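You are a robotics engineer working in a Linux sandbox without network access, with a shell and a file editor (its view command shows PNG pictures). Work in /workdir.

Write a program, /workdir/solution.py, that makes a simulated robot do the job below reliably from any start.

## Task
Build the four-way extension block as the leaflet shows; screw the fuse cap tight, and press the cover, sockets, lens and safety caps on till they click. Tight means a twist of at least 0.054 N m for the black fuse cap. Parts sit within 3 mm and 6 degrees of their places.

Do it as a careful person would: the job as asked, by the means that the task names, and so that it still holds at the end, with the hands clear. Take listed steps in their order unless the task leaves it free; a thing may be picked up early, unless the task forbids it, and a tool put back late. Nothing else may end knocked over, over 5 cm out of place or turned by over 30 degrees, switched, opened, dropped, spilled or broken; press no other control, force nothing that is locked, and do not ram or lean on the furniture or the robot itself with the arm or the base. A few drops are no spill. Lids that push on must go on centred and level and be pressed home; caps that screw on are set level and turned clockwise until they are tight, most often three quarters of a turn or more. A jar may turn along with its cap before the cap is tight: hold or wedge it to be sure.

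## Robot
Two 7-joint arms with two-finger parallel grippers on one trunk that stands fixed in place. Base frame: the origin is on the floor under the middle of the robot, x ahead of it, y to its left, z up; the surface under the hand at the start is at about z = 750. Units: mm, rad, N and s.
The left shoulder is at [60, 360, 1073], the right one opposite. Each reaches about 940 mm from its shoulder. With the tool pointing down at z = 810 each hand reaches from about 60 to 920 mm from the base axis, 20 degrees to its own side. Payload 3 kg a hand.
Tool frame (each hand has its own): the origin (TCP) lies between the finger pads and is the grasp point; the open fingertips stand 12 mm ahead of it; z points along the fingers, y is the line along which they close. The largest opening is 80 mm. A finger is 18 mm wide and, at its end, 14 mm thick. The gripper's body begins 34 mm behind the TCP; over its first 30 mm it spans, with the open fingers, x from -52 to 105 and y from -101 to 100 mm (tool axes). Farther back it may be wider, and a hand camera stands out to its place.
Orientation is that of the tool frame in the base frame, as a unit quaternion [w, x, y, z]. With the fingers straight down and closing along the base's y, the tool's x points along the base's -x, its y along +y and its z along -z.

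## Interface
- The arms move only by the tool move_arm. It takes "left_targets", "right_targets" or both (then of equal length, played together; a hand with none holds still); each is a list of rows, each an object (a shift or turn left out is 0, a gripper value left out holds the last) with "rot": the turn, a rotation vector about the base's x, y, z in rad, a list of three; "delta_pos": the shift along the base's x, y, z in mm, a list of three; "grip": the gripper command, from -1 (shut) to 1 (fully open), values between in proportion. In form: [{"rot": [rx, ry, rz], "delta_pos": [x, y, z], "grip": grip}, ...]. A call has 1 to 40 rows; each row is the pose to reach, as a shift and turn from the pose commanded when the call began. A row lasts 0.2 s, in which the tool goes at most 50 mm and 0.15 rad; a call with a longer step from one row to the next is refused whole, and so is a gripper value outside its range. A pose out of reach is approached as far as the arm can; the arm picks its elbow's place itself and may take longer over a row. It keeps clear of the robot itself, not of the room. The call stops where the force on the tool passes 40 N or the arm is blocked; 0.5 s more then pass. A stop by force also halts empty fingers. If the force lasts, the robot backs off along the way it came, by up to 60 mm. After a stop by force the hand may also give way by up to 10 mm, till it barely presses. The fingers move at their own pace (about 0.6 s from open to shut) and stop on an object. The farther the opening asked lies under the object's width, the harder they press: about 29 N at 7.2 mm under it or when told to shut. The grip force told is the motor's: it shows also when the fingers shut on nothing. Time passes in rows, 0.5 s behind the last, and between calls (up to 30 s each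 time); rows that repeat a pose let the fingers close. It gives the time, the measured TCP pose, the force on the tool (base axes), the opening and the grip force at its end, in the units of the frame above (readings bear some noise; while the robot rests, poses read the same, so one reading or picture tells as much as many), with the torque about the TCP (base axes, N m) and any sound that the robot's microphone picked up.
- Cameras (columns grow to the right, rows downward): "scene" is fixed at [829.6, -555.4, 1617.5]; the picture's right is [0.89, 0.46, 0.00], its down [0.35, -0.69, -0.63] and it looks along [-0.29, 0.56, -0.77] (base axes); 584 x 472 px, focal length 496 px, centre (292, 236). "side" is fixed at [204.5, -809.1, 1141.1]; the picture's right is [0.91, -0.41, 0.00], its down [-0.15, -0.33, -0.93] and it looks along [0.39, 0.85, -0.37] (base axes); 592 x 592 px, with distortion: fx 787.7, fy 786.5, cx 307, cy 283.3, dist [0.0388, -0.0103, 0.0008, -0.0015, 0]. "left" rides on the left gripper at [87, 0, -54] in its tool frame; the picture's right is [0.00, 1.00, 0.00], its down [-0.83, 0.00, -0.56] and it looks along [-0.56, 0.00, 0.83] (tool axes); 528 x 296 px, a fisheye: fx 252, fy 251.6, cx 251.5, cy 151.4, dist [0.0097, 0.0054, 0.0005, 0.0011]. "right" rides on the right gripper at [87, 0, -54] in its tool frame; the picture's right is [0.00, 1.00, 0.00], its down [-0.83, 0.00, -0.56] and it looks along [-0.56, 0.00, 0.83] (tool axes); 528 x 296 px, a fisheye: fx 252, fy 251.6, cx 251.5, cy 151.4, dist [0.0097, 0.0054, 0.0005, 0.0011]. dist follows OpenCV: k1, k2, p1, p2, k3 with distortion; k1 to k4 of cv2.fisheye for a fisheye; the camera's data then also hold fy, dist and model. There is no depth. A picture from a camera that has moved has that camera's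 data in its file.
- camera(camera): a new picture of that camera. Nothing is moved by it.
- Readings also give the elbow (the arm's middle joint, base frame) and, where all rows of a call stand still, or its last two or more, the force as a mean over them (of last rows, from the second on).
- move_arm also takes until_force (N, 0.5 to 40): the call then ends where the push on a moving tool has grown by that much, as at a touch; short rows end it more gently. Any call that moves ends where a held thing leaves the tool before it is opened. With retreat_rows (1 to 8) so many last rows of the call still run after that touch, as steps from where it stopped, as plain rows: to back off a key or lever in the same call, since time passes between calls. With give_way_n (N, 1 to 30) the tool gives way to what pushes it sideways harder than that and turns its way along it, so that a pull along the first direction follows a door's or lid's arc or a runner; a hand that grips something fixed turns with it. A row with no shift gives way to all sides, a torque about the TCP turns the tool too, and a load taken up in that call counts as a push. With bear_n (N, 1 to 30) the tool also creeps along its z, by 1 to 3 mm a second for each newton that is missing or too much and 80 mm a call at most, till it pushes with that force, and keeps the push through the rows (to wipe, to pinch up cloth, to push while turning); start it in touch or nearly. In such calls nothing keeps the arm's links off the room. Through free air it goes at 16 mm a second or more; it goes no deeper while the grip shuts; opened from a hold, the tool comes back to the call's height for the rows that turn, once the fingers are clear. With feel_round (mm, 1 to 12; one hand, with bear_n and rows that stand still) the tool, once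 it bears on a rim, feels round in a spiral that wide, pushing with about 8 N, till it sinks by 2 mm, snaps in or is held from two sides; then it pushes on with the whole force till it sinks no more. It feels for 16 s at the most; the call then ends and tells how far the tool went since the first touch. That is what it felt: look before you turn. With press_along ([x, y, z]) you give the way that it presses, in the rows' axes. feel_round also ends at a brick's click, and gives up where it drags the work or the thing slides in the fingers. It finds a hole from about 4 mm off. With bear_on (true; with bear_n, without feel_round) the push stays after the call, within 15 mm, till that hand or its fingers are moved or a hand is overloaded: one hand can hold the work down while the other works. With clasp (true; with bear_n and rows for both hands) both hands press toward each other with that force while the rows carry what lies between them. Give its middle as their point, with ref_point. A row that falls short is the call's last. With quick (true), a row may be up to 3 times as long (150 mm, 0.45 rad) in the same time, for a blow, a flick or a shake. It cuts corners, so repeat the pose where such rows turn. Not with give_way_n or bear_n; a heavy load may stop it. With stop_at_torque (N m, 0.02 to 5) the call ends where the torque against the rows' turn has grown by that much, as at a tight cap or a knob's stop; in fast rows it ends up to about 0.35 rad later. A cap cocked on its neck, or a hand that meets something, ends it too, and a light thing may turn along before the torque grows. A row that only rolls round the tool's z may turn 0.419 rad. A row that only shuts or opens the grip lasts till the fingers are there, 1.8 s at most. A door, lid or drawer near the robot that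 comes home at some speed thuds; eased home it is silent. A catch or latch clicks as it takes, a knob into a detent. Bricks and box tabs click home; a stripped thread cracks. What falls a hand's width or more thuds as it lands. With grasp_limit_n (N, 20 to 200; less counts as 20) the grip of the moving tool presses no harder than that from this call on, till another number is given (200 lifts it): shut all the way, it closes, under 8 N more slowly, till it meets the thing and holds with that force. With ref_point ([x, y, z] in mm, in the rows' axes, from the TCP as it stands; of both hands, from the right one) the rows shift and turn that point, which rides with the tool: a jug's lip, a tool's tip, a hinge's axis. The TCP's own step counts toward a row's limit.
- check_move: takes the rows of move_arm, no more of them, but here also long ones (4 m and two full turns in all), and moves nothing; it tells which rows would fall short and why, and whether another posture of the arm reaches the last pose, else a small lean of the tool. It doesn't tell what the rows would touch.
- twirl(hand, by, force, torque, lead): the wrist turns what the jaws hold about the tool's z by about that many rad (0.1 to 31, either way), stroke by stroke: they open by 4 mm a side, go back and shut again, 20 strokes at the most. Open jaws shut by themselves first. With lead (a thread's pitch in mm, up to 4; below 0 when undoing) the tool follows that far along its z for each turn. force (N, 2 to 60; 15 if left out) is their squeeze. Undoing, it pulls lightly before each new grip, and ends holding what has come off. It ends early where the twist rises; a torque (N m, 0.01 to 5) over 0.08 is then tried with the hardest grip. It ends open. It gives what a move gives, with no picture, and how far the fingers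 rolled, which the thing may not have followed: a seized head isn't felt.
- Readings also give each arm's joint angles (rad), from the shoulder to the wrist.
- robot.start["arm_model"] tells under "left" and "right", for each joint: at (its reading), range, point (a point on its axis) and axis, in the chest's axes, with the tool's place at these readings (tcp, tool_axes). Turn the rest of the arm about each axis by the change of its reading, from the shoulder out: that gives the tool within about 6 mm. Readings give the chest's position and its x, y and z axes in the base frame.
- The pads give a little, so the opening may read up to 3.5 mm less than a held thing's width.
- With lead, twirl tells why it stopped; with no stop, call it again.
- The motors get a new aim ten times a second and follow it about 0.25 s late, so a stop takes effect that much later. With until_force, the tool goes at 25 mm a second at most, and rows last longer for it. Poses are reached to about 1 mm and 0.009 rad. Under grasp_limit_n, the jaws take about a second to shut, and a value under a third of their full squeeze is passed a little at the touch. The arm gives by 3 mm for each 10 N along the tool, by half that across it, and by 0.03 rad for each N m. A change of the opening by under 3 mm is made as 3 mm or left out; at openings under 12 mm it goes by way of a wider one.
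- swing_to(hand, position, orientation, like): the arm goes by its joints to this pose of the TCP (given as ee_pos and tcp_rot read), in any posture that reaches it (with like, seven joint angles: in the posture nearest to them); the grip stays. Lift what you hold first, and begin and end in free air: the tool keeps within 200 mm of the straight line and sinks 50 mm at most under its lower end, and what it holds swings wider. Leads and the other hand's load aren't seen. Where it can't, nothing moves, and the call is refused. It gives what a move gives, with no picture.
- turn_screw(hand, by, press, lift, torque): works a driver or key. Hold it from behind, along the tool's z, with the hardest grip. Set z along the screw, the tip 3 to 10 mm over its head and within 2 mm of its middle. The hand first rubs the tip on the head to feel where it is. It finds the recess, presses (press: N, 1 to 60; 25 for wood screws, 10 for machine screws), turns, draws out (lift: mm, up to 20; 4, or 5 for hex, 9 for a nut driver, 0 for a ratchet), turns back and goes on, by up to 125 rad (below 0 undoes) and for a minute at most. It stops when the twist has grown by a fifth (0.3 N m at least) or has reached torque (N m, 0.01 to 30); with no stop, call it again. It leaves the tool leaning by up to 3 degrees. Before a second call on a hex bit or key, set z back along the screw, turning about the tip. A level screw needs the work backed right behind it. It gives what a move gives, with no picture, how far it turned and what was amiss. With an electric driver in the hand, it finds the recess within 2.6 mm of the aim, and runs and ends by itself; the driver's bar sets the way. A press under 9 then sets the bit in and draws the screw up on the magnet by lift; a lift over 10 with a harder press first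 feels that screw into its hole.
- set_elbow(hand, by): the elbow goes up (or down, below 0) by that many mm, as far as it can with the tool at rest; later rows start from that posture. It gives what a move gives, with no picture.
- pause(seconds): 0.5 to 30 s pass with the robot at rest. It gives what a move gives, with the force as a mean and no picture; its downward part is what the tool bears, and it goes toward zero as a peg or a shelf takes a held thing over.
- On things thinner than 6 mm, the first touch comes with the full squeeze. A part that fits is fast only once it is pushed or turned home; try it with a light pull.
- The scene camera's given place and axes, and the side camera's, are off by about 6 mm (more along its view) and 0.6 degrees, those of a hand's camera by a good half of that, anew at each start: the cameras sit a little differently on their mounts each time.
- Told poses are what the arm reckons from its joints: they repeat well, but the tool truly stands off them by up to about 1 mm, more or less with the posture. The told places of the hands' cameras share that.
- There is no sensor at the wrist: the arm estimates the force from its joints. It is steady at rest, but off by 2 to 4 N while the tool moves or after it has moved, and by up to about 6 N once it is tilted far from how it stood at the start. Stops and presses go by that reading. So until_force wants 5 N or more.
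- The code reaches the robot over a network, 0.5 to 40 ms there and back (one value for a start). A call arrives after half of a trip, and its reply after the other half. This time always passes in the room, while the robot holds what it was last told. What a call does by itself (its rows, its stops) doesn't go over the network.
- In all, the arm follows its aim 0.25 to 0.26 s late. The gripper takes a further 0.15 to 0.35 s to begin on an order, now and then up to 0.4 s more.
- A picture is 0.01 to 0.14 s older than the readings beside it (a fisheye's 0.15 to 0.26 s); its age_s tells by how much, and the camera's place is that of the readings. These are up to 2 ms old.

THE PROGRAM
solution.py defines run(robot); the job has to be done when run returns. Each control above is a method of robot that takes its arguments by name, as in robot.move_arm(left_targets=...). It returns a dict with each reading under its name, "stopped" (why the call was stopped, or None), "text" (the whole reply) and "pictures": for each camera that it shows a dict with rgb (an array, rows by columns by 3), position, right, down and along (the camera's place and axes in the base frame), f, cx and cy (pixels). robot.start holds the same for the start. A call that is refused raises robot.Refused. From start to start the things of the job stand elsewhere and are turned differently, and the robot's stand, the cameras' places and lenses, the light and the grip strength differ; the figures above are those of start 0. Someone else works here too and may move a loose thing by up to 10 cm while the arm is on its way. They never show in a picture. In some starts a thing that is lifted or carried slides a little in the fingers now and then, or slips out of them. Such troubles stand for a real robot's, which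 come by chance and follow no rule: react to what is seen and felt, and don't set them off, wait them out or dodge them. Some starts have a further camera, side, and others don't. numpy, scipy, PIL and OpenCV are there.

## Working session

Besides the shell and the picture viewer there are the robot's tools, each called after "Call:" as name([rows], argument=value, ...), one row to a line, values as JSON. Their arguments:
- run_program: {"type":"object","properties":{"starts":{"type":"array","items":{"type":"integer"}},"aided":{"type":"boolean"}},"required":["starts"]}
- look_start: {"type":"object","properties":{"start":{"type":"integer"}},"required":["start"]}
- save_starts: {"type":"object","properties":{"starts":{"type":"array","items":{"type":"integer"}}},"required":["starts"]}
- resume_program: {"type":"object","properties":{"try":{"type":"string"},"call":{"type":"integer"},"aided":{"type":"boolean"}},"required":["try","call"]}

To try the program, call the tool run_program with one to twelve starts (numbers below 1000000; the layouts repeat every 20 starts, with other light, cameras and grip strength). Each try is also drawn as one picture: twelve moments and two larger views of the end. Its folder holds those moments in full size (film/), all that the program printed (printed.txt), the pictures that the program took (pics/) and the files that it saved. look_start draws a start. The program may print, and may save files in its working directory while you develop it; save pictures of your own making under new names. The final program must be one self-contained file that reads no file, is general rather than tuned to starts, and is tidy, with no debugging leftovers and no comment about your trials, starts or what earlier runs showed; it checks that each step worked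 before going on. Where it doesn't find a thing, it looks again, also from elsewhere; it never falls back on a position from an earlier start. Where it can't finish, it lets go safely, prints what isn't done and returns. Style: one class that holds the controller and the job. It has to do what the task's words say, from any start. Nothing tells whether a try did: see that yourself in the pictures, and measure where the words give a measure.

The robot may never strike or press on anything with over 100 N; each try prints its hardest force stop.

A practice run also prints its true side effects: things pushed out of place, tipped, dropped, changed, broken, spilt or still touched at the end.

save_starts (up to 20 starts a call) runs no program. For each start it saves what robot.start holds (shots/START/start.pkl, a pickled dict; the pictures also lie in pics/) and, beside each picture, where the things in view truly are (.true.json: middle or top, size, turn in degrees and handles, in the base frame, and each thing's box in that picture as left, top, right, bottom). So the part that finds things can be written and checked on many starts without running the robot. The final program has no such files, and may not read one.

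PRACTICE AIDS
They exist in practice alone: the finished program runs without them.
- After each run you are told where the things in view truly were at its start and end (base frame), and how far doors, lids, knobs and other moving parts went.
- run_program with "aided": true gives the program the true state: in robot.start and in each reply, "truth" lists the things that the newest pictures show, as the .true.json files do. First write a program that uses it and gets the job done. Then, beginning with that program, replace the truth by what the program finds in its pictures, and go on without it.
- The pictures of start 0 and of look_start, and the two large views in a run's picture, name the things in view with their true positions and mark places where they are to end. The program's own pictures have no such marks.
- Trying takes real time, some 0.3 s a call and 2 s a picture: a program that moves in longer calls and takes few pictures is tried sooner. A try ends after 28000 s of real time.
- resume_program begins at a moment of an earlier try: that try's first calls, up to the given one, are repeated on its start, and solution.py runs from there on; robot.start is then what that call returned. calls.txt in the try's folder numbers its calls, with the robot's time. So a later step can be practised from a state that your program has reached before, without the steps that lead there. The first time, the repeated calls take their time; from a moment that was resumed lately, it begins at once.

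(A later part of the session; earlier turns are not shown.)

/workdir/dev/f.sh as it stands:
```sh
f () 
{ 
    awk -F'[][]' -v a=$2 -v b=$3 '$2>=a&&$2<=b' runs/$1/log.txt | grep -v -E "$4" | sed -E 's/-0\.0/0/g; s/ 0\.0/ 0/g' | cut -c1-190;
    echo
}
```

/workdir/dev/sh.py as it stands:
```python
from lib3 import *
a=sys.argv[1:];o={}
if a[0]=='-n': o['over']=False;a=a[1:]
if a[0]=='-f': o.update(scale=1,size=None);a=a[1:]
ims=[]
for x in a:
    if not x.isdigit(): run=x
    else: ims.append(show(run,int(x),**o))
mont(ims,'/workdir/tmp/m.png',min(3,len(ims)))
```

Call:
run_program(starts=[100,101,102,104,106,109], aided=true)

```text
start 100: the program ran to its end; ended at 1312 s after 711 calls; force stops 0; side effects: none; picture: runs/025_start100/film.png
truly, at the start (base frame, mm): black mains inlet middle [744.0, 474.0, 773.0], turned 57.0 degrees; brown contact rail middle [525.0, 355.0, 778.0], turned -90.0 degrees; green contact rail middle [575.0, 355.0, 778.0], turned -90.0 degrees; blue contact rail middle [625.0, 355.0, 778.0], turned -90.0 degrees; red push switch middle [695.0, 325.0, 779.0], turned -90.0 degrees; cartridge fuse middle [695.0, 270.0, 778.0], turned -90.0 degrees; white extension block cover middle [690.0, 50.0, 769.0], turned -90.0 degrees; black fuse cap middle [700.0, -170.0, 770.0], turned -90.0 degrees; orange pilot lens middle [700.0, -225.0, 777.0], turned -90.0 degrees; grey socket insert middle [535.0, -180.0, 769.0], turned -90.0 degrees; grey socket insert middle [448.0, -369.0, 763.0], turned 45.0 degrees; grey socket insert middle [617.0, -180.0, 769.0], turned -90.0 degrees; grey socket insert middle [617.0, -255.0, 769.0], turned -90.0 degrees; yellow safety cap middle [444.0, -280.0, 762.0], turned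 -159.0 degrees; yellow safety cap middle [617.0, -330.0, 776.0], turned -90.0 degrees; white extension block base middle [580.0, 50.0, 778.0], turned -90.0 degrees
truly, at the end (base frame, mm): black mains inlet middle [580.0, 203.0, 776.0], turned -89.0 degrees; brown contact rail middle [566.0, -2.0, 775.0], turned -90.0 degrees; green contact rail middle [581.0, -3.0, 775.0], turned -90.0 degrees; blue contact rail middle [596.0, -2.0, 775.0], turned -90.0 degrees; red push switch middle [580.0, 171.0, 782.0], turned -89.0 degrees; cartridge fuse middle [580.0, 114.0, 792.0], turned -105.0 degrees; white extension block cover middle [580.0, 50.0, 786.0], turned -90.0 degrees; black fuse cap middle [580.0, 114.0, 804.0], turned -60.0 degrees; orange pilot lens middle [580.0, 142.0, 796.0], turned -44.0 degrees; grey socket insert middle [581.0, -78.0, 794.0], turned -90.0 degrees; grey socket insert middle [580.0, 72.0, 794.0], turned 90.0 degrees; grey socket insert middle [581.0, -28.0, 794.0], turned -90.0 degrees; grey socket insert middle [581.0, 22.0, 794.0], turned -90.0 degrees; yellow safety cap middle [581.0, -78.0, 803.0], turned -90.0 degrees; yellow safety cap middle [581.0, -28.0, 803.0], turned -90.0 degrees
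truly, parts that move: top left built-in cupboard drawer slides from 0 (shut) to 353 (open) mm: 0 at the start, 0 to 0 on the way, 0 at the end
The extension block is built.

start 101: the program ran to its end; ended at 2924 s after 1918 calls; force stops 7, the hardest at 42 N; side effects: none; picture: runs/025_start101/film.png
truly, at the start (base frame, mm): black mains inlet middle [677.0, 530.0, 773.0], turned 80.0 degrees; brown contact rail middle [575.0, 405.0, 778.0], turned -90.0 degrees; green contact rail middle [625.0, 405.0, 778.0], turned -90.0 degrees; blue contact rail middle [675.0, 405.0, 778.0], turned -90.0 degrees; red push switch middle [751.0, 533.0, 779.0], turned 152.0 degrees; cartridge fuse middle [745.0, 320.0, 778.0], turned -90.0 degrees; white extension block cover middle [740.0, 100.0, 769.0], turned -90.0 degrees; black fuse cap middle [750.0, -120.0, 770.0], turned -90.0 degrees; orange pilot lens middle [750.0, -175.0, 777.0], turned -90.0 degrees; grey socket insert middle [476.0, -202.0, 757.0], turned 4.0 degrees; grey socket insert middle [493.0, -279.0, 759.0], turned 127.0 degrees; grey socket insert middle [667.0, -130.0, 769.0], turned -90.0 degrees; grey socket insert middle [667.0, -205.0, 769.0], turned -90.0 degrees; yellow safety cap middle [585.0, -280.0, 776.0], turned -90.0 degrees; yellow safety cap middle [667.0, -280.0, 776.0], turned -90.0 degrees; white extension block base middle [630.0, 100.0, 778.0], turned -90.0 degrees
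truly, at the end (base frame, mm): black mains inlet middle [629.0, 250.0, 776.0], turned -90.0 degrees; brown contact rail middle [615.0, 44.0, 775.0], turned -90.0 degrees; green contact rail middle [630.0, 44.0, 775.0], turned -90.0 degrees; blue contact rail middle [645.0, 44.0, 775.0], turned -90.0 degrees; red push switch middle [629.0, 217.0, 782.0], turned 90.0 degrees; cartridge fuse middle [630.0, 161.0, 792.0], turned -104.0 degrees; white extension block cover middle [630.0, 97.0, 786.0], turned -90.0 degrees; black fuse cap middle [630.0, 161.0, 804.0], turned -61.0 degrees; orange pilot lens middle [630.0, 189.0, 796.0], turned -44.0 degrees; grey socket insert middle [630.0, -31.0, 794.0], turned 90.0 degrees; grey socket insert middle [510.0, -259.0, 764.0], turned 139.0 degrees; grey socket insert middle [630.0, 22.0, 790.0], turned -179.0 degrees; grey socket insert middle [635.0, -23.0, 808.0], turned -91.0 degrees; yellow safety cap middle [585.0, -282.0, 776.0], turned -90.0 degrees; yellow safety cap middle [667.0, -282.0, 776.0], turned -90.0 degrees
Stopped: the socket could not be fitted. Not fitted: socket, socket, socket, safety cap, safety cap.

start 102: the program ran to its end; ended at 1841 s after 1005 calls; force stops 0; side effects: none; picture: runs/025_start102/film.png
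truly, at the start (base frame, mm): black mains inlet middle [695.0, 340.0, 773.0], turned -90.0 degrees; brown contact rail middle [525.0, 305.0, 778.0], turned -90.0 degrees; green contact rail middle [575.0, 305.0, 778.0], turned -90.0 degrees; blue contact rail middle [625.0, 305.0, 778.0], turned -90.0 degrees; red push switch middle [735.0, 427.0, 779.0], turned 12.0 degrees; cartridge fuse middle [695.0, 220.0, 778.0], turned -90.0 degrees; white extension block cover middle [690.0, 0.0, 769.0], turned -90.0 degrees; black fuse cap middle [700.0, -220.0, 770.0], turned -90.0 degrees; orange pilot lens middle [700.0, -275.0, 777.0], turned -90.0 degrees; grey socket insert middle [535.0, -230.0, 769.0], turned -90.0 degrees; grey socket insert middle [437.0, -315.0, 757.0], turned -107.0 degrees; grey socket insert middle [617.0, -230.0, 769.0], turned -90.0 degrees; grey socket insert middle [617.0, -305.0, 769.0], turned -90.0 degrees; yellow safety cap middle [535.0, -380.0, 776.0], turned -90.0 degrees; yellow safety cap middle [617.0, -380.0, 776.0], turned -90.0 degrees; white extension block base middle [580.0, 0.0, 778.0], turned -90.0 degrees
truly, at the end (base frame, mm): black mains inlet middle [580.0, 153.0, 776.0], turned -90.0 degrees; brown contact rail middle [565.0, -53.0, 775.0], turned -90.0 degrees; green contact rail middle [580.0, -53.0, 775.0], turned -90.0 degrees; blue contact rail middle [595.0, -53.0, 775.0], turned -90.0 degrees; red push switch middle [580.0, 121.0, 782.0], turned -90.0 degrees; cartridge fuse middle [579.0, 65.0, 792.0], turned -105.0 degrees; white extension block cover middle [580.0, 1.0, 786.0], turned -90.0 degrees; black fuse cap middle [580.0, 65.0, 804.0], turned -60.0 degrees; orange pilot lens middle [580.0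, 93.0, 796.0], turned -44.0 degrees; grey socket insert middle [580.0, -27.0, 794.0], turned -90.0 degrees; grey socket insert middle [580.0, -127.0, 794.0], turned -90.0 degrees; grey socket insert middle [580.0, 23.0, 794.0], turned -90.0 degrees; grey socket insert middle [580.0, -77.0, 794.0], turned -90.0 degrees; yellow safety cap middle [580.0, -127.0, 803.0], turned 90.0 degrees; yellow safety cap middle [580.0, -77.0, 803.0], turned 91.0 degrees
The extension block is built.

start 104: the program ran to its end; ended at 1904 s after 963 calls; force stops 0; side effects: none; picture: runs/025_start104/film.png
truly, at the start (base frame, mm): black mains inlet middle [754.0, 469.0, 773.0], turned -111.0 degrees; brown contact rail middle [525.0, 355.0, 778.0], turned -90.0 degrees; green contact rail middle [575.0, 355.0, 778.0], turned -90.0 degrees; blue contact rail middle [625.0, 355.0, 778.0], turned -90.0 degrees; red push switch middle [670.0, 490.0, 779.0], turned 92.0 degrees; cartridge fuse middle [695.0, 270.0, 778.0], turned -90.0 degrees; white extension block cover middle [690.0, 50.0, 769.0], turned -90.0 degrees; black fuse cap middle [700.0, -170.0, 770.0], turned -90.0 degrees; orange pilot lens middle [700.0, -225.0, 777.0], turned -90.0 degrees; grey socket insert middle [449.0, -205.0, 762.0], turned -15.0 degrees; grey socket insert middle [436.0, -308.0, 757.0], turned -150.0 degrees; grey socket insert middle [617.0, -180.0, 769.0], turned -90.0 degrees; grey socket insert middle [617.0, -255.0, 769.0], turned -90.0 degrees; yellow safety cap middle [535.0, -330.0, 776.0], turned -90.0 degrees; yellow safety cap middle [617.0, -330.0, 776.0], turned -90.0 degrees; white extension block base middle [580.0, 50.0, 778.0], turned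 -90.0 degrees
truly, at the end (base frame, mm): black mains inlet middle [581.0, 203.0, 776.0], turned -90.0 degrees; brown contact rail middle [565.0, -2.0, 775.0], turned -90.0 degrees; green contact rail middle [580.0, -3.0, 775.0], turned -90.0 degrees; blue contact rail middle [595.0, -2.0, 775.0], turned -90.0 degrees; red push switch middle [581.0, 171.0, 782.0], turned -90.0 degrees; cartridge fuse middle [580.0, 115.0, 792.0], turned -105.0 degrees; white extension block cover middle [580.0, 50.0, 786.0], turned -90.0 degrees; black fuse cap middle [580.0, 114.0, 804.0], turned -58.0 degrees; orange pilot lens middle [580.0, 142.0, 796.0], turned -44.0 degrees; grey socket insert middle [580.0, 72.0, 794.0], turned 90.0 degrees; grey socket insert middle [580.0, -78.0, 794.0], turned -90.0 degrees; grey socket insert middle [580.0, -28.0, 794.0], turned -90.0 degrees; grey socket insert middle [580.0, 22.0, 794.0], turned -90.0 degrees; yellow safety cap middle [580.0, -78.0, 803.0], turned 90.0 degrees; yellow safety cap middle [580.0, -28.0, 803.0], turned -90.0 degrees
truly, parts that move: top left built-in cupboard drawer slides from 0 (shut) to 353 (open) mm: 0 at the start, 0 to 0 on the way, 0 at the end
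The extension block is built.

start 106: the program ran to its end; ended at 1691 s after 1214 calls; force stops 0; side effects: none; picture: runs/025_start106/film.png
truly, at the start (base frame, mm): black mains inlet middle [736.0, 418.0, 773.0], turned 94.0 degrees; brown contact rail middle [575.0, 305.0, 778.0], turned -90.0 degrees; green contact rail middle [625.0, 305.0, 778.0], turned -90.0 degrees; blue contact rail middle [675.0, 305.0, 778.0], turned -90.0 degrees; red push switch middle [745.0, 275.0, 779.0], turned -90.0 degrees; cartridge fuse middle [745.0, 220.0, 778.0], turned -90.0 degrees; white extension block cover middle [740.0, 0.0, 769.0], turned -90.0 degrees; black fuse cap middle [750.0, -220.0, 770.0], turned -90.0 degrees; orange pilot lens middle [750.0, -275.0, 777.0], turned -90.0 degrees; grey socket insert middle [585.0, -230.0, 769.0], turned -90.0 degrees; grey socket insert middle [496.0, -205.0, 759.0], turned 101.0 degrees; grey socket insert middle [667.0, -230.0, 769.0], turned -90.0 degrees; grey socket insert middle [667.0, -305.0, 769.0], turned -90.0 degrees; yellow safety cap middle [506.0, -441.0, 762.0], turned 94.0 degrees; yellow safety cap middle [667.0, -380.0, 776.0], turned -90.0 degrees; white extension block base middle [630.0, 0.0, 778.0], turned -90.0 degrees
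truly, at the end (base frame, mm): black mains inlet middle [630.0, 154.0, 776.0], turned -90.0 degrees; brown contact rail middle [615.0, -53.0, 775.0], turned -90.0 degrees; green contact rail middle [630.0, -52.0, 775.0], turned -90.0 degrees; blue contact rail middle [645.0, -52.0, 775.0], turned -90.0 degrees; red push switch middle [630.0, 120.0, 782.0], turned -90.0 degrees; cartridge fuse middle [746.0, 220.0, 778.0], turned -90.0 degrees; white extension block cover middle [627.0, 52.0, 794.0], turned -89.0 degrees; black fuse cap middle [751.0, -220.0, 770.0], turned -90.0 degrees; orange pilot lens middle [751.0, -275.0, 777.0], turned -90.0 degrees; grey socket insert middle [586.0, -230.0, 769.0], turned -90.0 degrees; grey socket insert middle [495.0, -205.0, 759.0], turned 101.0 degrees; grey socket insert middle [668.0, -230.0, 769.0], turned -90.0 degrees; grey socket insert middle [668.0, -305.0, 769.0], turned -90.0 degrees; yellow safety cap middle [506.0, -441.0, 762.0], turned 94.0 degrees; yellow safety cap middle [668.0, -380.0, 776.0], turned -90.0 degrees
truly, parts that move: top left built-in cupboard drawer slides from 0 (shut) to 353 (open) mm: 0 at the start, 0 to 0 on the way, 0 at the end
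Stopped: the cover could not be fitted. Not fitted: cover, fuse, fuse cap, lens, socket, socket, socket, socket, safety cap, safety cap.

start 109: the program ran to its end; ended at 2322 s after 1278 calls; force stops 0; side effects: none; picture: runs/025_start109/film.png
truly, at the start (base frame, mm): black mains inlet middle [700.0, 520.0, 773.0], turned 16.0 degrees; brown contact rail middle [525.0, 405.0, 778.0], turned -90.0 degrees; green contact rail middle [575.0, 405.0, 778.0], turned -90.0 degrees; blue contact rail middle [625.0, 405.0, 778.0], turned -90.0 degrees; red push switch middle [695.0, 375.0, 779.0], turned -90.0 degrees; cartridge fuse middle [695.0, 320.0, 778.0], turned -90.0 degrees; white extension block cover middle [690.0, 100.0, 769.0], turned -90.0 degrees; black fuse cap middle [700.0, -120.0, 770.0], turned -90.0 degrees; orange pilot lens middle [700.0, -175.0, 777.0], turned -90.0 degrees; grey socket insert middle [440.0, -190.0, 757.0], turned 80.0 degrees; grey socket insert middle [430.0, -125.0, 757.0], turned -172.0 degrees; grey socket insert middle [617.0, -130.0, 769.0], turned -90.0 degrees; grey socket insert middle [617.0, -205.0, 769.0], turned -90.0 degrees; yellow safety cap middle [448.0, -299.0, 762.0], turned 144.0 degrees; yellow safety cap middle [617.0, -280.0, 776.0], turned -90.0 degrees; white extension block base middle [580.0, 100.0, 778.0], turned -90.0 degrees
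truly, at the end (base frame, mm): black mains inlet middle [580.0, 253.0, 776.0], turned -90.0 degrees; brown contact rail middle [566.0, 47.0, 775.0], turned -90.0 degrees; green contact rail middle [581.0, 47.0, 775.0], turned -90.0 degrees; blue contact rail middle [596.0, 47.0, 775.0], turned -90.0 degrees; red push switch middle [581.0, 220.0, 782.0], turned 90.0 degrees; cartridge fuse middle [581.0, 164.0, 792.0], turned -104.0 degrees; white extension block cover middle [581.0, 100.0, 786.0], turned -90.0 degrees; black fuse cap middle [581.0, 164.0, 804.0], turned -60.0 degrees; orange pilot lens middle [581.0, 192.0, 796.0], turned -44.0 degrees; grey socket insert middle [581.0, -28.0, 794.0], turned 90.0 degrees; grey socket insert middle [581.0, 72.0, 794.0], turned -90.0 degrees; grey socket insert middle [581.0, 122.0, 794.0], turned -90.0 degrees; grey socket insert middle [581.0, 22.0, 794.0], turned -90.0 degrees; yellow safety cap middle [536.0, -74.0, 772.0], turned 108.0 degrees; yellow safety cap middle [581.0, 22.0, 803.0], turned -90.0 degrees; white extension block base middle [581.0, 100.0, 778.0], turned -90.0 degrees
Stopped: the safety cap could not be fitted. Not fitted: safety cap.
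```

```bash
cd /workdir && python3 dev/ev.py 025 | sed -E 's/slid[^)]*\),?//g'; source dev/f.sh; f 025_start106 236 400 "~|spot [sfl]|set_op|release|insert/rub" | cut -c1-175| head -24
```

```text
100 E381 greenrail3:rubx4@194 | bluerail4:rub@226 | cover5:LOST@246,MOUNT@248,exam@272,stock@272,lean@279, | fusecap7:yaw@[-60.0] | socket9:rubx2@413 | socket10:LOSTx2@434,MOUNTx2@436,examx2@461,rubx4@528 | socket11:lean@548,rubx2@566 | socket12:lean@583,rubx2@603 | safetycap13:LOST@627,MOUNT@629,exam@655 | safetycap14:lean@688
101 E400 cover5:LOST@239,MOUNT@241,exam@265,stock@265,lean@272,rubx5@287 | fusecap7:LOST@340,MOUNT@342,exam@367,yaw@[-61.0] | socket9:rub@460 | socket10:LOSTx4@480,MOUNTx12@482,examx3@507,EXAMx8@550,FORCEx6@590,rubx600@604,INSx30@626,leanx8@850
102 E375 cover5:LOST@238,MOUNT@240,exam@267,stock@267,lean@274, | fusecap7:yaw@[-60.0] | socket9:rub@414 | socket10:rub@443 | socket11:LOST@464,MOUNT@466,EXAM@491,exam@509,rubx2@532 | socket12:leanx2@546,LOST@552,MOUNT@554,examx3@579,TAKEx2@583,rescuex2@641,ERRpinch@641(-2.3 1.1 3.8),ERRheld@665(0.9 -1.3 -4.1),relay@753,rub@790 | safetycap13:LOSTx2@811,MOUNTx2@813,examx2@838,rubx3@902 | safetycap14:lean@918,rescuex2@918,LOST@926,thud@926,HAND@926,exam@953
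104 E406 inlet0:TAKE@93,exam@118 | greenrail3:rubx9@231 | cover5:LOSTx2@286,MOUNT@288,examx2@312,stockx2@312,leanx2@319,PINCH@324,TAKE@324,rubx12@371 | fusecap7:LOST@430,PINCH@430,TAKE@430,exam@456,yaw@[-58.0] | socket9:LOSTx2@533,MOUNTx2@535,examx3@558,EXAMx4@599,TAKEx3@603,lean@730,rubx7@746 | socket10:lean@766 | socket12:lean@822,rub@841 | safetycap13:LOST@863,MOUNT@865,exam@890 | safetycap14:rescue@923
106 E366 cover5:LOST@241,MOUNTx10@243,examx3@266,stockx3@266,TAKEx2@275,leanx9@307,ERRpinchx9@307(2.0 -49.7 0.4),ERRheldx42@315(-1.3 -49.8 1.2),rubx520@322,INSx24@341,ERRblock@472(-6.9 -0.8 1.8)
109 E430 inlet0:TAKE@95,exam@121 | brownrail2:rubx3@205 | greenrail3:rubx3@236 | cover5:LOST@285,MOUNT@287,exam@311,stock@311 | fusecap7:yaw@[-60.0] | socket9:LOSTx2@443,MOUNTx2@445,examx2@472,rubx7@536 | socket10:rub@573 | safetycap13:LOST@655,MOUNT@657,exam@683,rub@705 | safetycap14:examx12@759
[237]    pinch/lower l t337 (739.8 -0.2 776.8) F (0.2 -0.1 0.3) op 67.0 E188  
[241]    bring/travel l t343 (630.4 0.8 832.6) F (0.8 -0.2 -0.3) op 0 E187 EMULATED: the held thing left the tool 
[243]  MOUNT FAILED
[266]  EXAMINE True cover tilt 23 (661.7 -61.8 778.3) T-err(-1.3 -62.8 -8.7) yaw -0 Ttilt 42
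[266] spot cover 0.43 (658.8 -61.9 771.4|-0.4 22.8 2.8)
[275]  confirm False 0.21 0.22 (658.8 -61.9 771.4|-0.4 22.8 2.8)
[275]  TAKE FAILED 0.12
[300]  EXAMINE True cover tilt 42 (665.1 -48.6 787.2) T-err(2.1 -49.6 0.2) yaw 0 Ttilt 42
[300] spot cover 0.43 (660.1 -48.9 781.6|-1.0 41.7 3.0)
[304]  confirm True 0.45 0.45 (660.1 -49.0 781.6|-1.0 41.7 3.0)
[307]  settle 0.23<<0.45 (660.0 -49.0 781.8|-0.6 41.8 3.2)
[307]  pinch right final cost 2.9 w13 s0.46 (675.5 -51.3 798.9|-1.0 27.8 3.3) -> (629.5 -2.7 801.5|0.0 -14.0 0.1) T-err(2.0 -49.7 0.4) yaw 1 Ttilt 42
[310]    pinch/lower r t565 (675.2 -50.9 799.0) F (-0.2 -0.6 0.4) op 22.4 E-209  
[315]  held 0.39>0.39 0.39>0.40 0.39>0.41 (-0.2 -0.3 -0.1|0.2 0 -0.2) T-err(-1.3 -49.8 1.2) yaw 0 Ttilt 1
[315]  block 0.64>0.65 (630.2 0.4 762.6|0.0 0 0.2) T-err(0.2 0.4 1.0) yaw 0 Ttilt 0
[319]  held 0.46>0.44 0.46>0.47 0.46>0.48 (-0.1 -0.2 -0.1|0.2 0 -0.2) T-err(-0.6 -49.8 0.8) yaw 0 Ttilt 0
[319]  block 0.60>0.62 (630.8 0.7 762.7|0.0 0 0.3) T-err(0.8 0.7 1.1) yaw 0 Ttilt 0
[319]  seat (630.6 -2.0 801.3)
[320]    mount/insert r t576 (630.1 -1.9 813.3) F (-0.1 0.9 -1.0) op 12.3 E-151  
[321]    insert/lower r t578 (630.3 -1.4 805.9) F (0.1 0.1 0.5) op 12.2 E-150 touch 
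[341]  INSERT FAILED
[345]  held 0.10<<0.17 0.17>0.18 0.17>0.17 (1.1 -0.4 2.0|0 0 0) T-err(-1.3 -50.1 -3.4) yaw 0 Ttilt 2
[345]  block 0.58>0.59 (629.5 0.5 762.7|0.0 0 0.2) T-err(-0.5 0.5 1.1) yaw 0 Ttilt 0
[345]  seat (629.9 -2.1 803.7)
```

```bash
cd /workdir && source dev/f.sh; f 025_start101 478 630 "~|spot [fl]|set_op|release|insert/rub" | cut -c1-175| head -40; cd dev; python3 sh.py -n 025_start101 482 507 $(grep -m1 -A3 "EXAMINE False" ../runs/025_start101/log.txt | head -1 | sed -E 's/\[([0-9]+)\].*/\1/')
```

```text
[480]    bring/travel r t829 (628.3 72.4 844.5) F (-1.5 -0.7 -2.7) op 0 E-139 EMULATED: the held thing left the tool 
[482]  MOUNT FAILED
[507]  EXAMINE True socket tilt 0 (640.7 -19.4 808.9) T-err(-1.3 0.6 0.9) yaw 0 Ttilt 0
[507] spot socket 0.71 (640.7 -19.4 801.9|0.3 0.3 0.2)
[511]  confirm True 0.65 0.65 (666.4 -129.2 762.7|0 0 0.3)
[514]  settle 0.68>0.68 (666.5 -128.9 762.6|0 0 0.1)
[514]  pinch right final cost 0.7 w48 s0.75 (666.4 -128.7 782.1|0 0 90.1) -> (629.8 72.6 807.2|0.0 0 90.1) T-err(-0.6 1.3 0.6) yaw 0 Ttilt 0
[517]    pinch/lower r t910 (667.1 -128.7 782.2) F (-0.9 1.2 1.2) op 56.9 E-243  
[521]    bring/travel r t916 (628.9 72.9 847.1) F (-1.9 1.9 -1.1) op 0 E-179 EMULATED: the held thing left the tool 
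[523]  MOUNT FAILED
[550]  EXAMINE False socket tilt 155 (637.5 17.2 808.6) T-err(4.5 -9.8 5.6) yaw -8 Ttilt 110
[570]  EXAMINE False socket tilt 25 (612.5 -12.3 808.4) T-err(-17.5 15.7 14.4) yaw 76 Ttilt 0
[570] spot socket NONE
[574]  confirm True 0.69 0.69 (491.8 -277.6 750.7|0 0 37.5)
[577]  settle 0.68>0.75 (492.2 -277.9 751.0|0.0 0 -142.5)
[577]  pinch right final cost 2.6 w42 s0.78 (492.5 -278.0 773.5|-17.0 22.3 37.3) -> (629.8 72.6 810.2|0.1 -28.0 180.1) T-err(-0.5 1.0 -1.0) yaw 0 Ttilt 4
[580]    pinch/lower r t1067 (492.9 -278.1 774.0) F (0.5 1.8 0.9) op 51.1 E-233  
[588]  held 0.37>0.48 0.37>0.45 0.37<<0.52 (1.0 -0.2 -0.8|0.0 -1.6 0) T-err(-1.9 1.0 -0.5) yaw 0 Ttilt 4
[588]  block 0.56>0.59 (628.9 100.4 762.0|0.0 0 -0.1) T-err(-1.1 0.4 0.4) yaw -0 Ttilt 0
[590]    bring/travel r t1081 (629.1 73.1 841.1) F (-2.1 0.6 0.3) op 41.0 E-164 stopped in row 1 (right hand): the force on the tool passed its limit at 40 N (the readings are
[601]  held 0.56>0.56 0.56>0.56 0.56>0.56 (-0.2 0 0|0.0 0 0) T-err(-0.8 0.8 -0.2) yaw -0 Ttilt 3
[601]  block 0.53>0.54 (629.5 99.7 762.3|0 0 0) T-err(-1.5 0.7 0.7) yaw -0 Ttilt 0
[601]  seat (628.9 71.5 809.4)
[602]    mount/insert r t1099 (625.3 79.6 829.4) F (-7.6 16.7 29.9) op 41.0 E-170  
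[603]    insert/lower r t1100 (626.0 80.3 828.1) F (-1.1 0.5 2.9) op 41.0 E-170 stopped in row 3 (right hand): the force on the tool passed its limit at 42 N (the readings are
[616]    insert/lower r t1115 (626.5 74.3 835.5) F (0.0 2.6 1.5) op 41.0 E-176 touch 
[618]    insert/lower r t1117 (628.6 74.1 833.1) F (-1.9 2.9 -0.3) op 41.0 E-176 touch 
[620]    insert/lower r t1120 (630.4 75.0 832.2) F (-2.7 2.1 0.5) op 41.0 E-176 touch 
[626]  INSERT FAILED
[630]  held 0.56>0.56 0.56>0.56 0.56>0.56 (-0.2 0.1 0|0.0 0 0) T-err(-0.9 1.3 0.2) yaw -0 Ttilt 2
[630]  block 0.51>0.52 (629.7 100.2 762.5|0.0 0 0) T-err(-1.3 1.2 0.8) yaw 0 Ttilt 0
[630]  seat (629.1 72.1 809.6)
```

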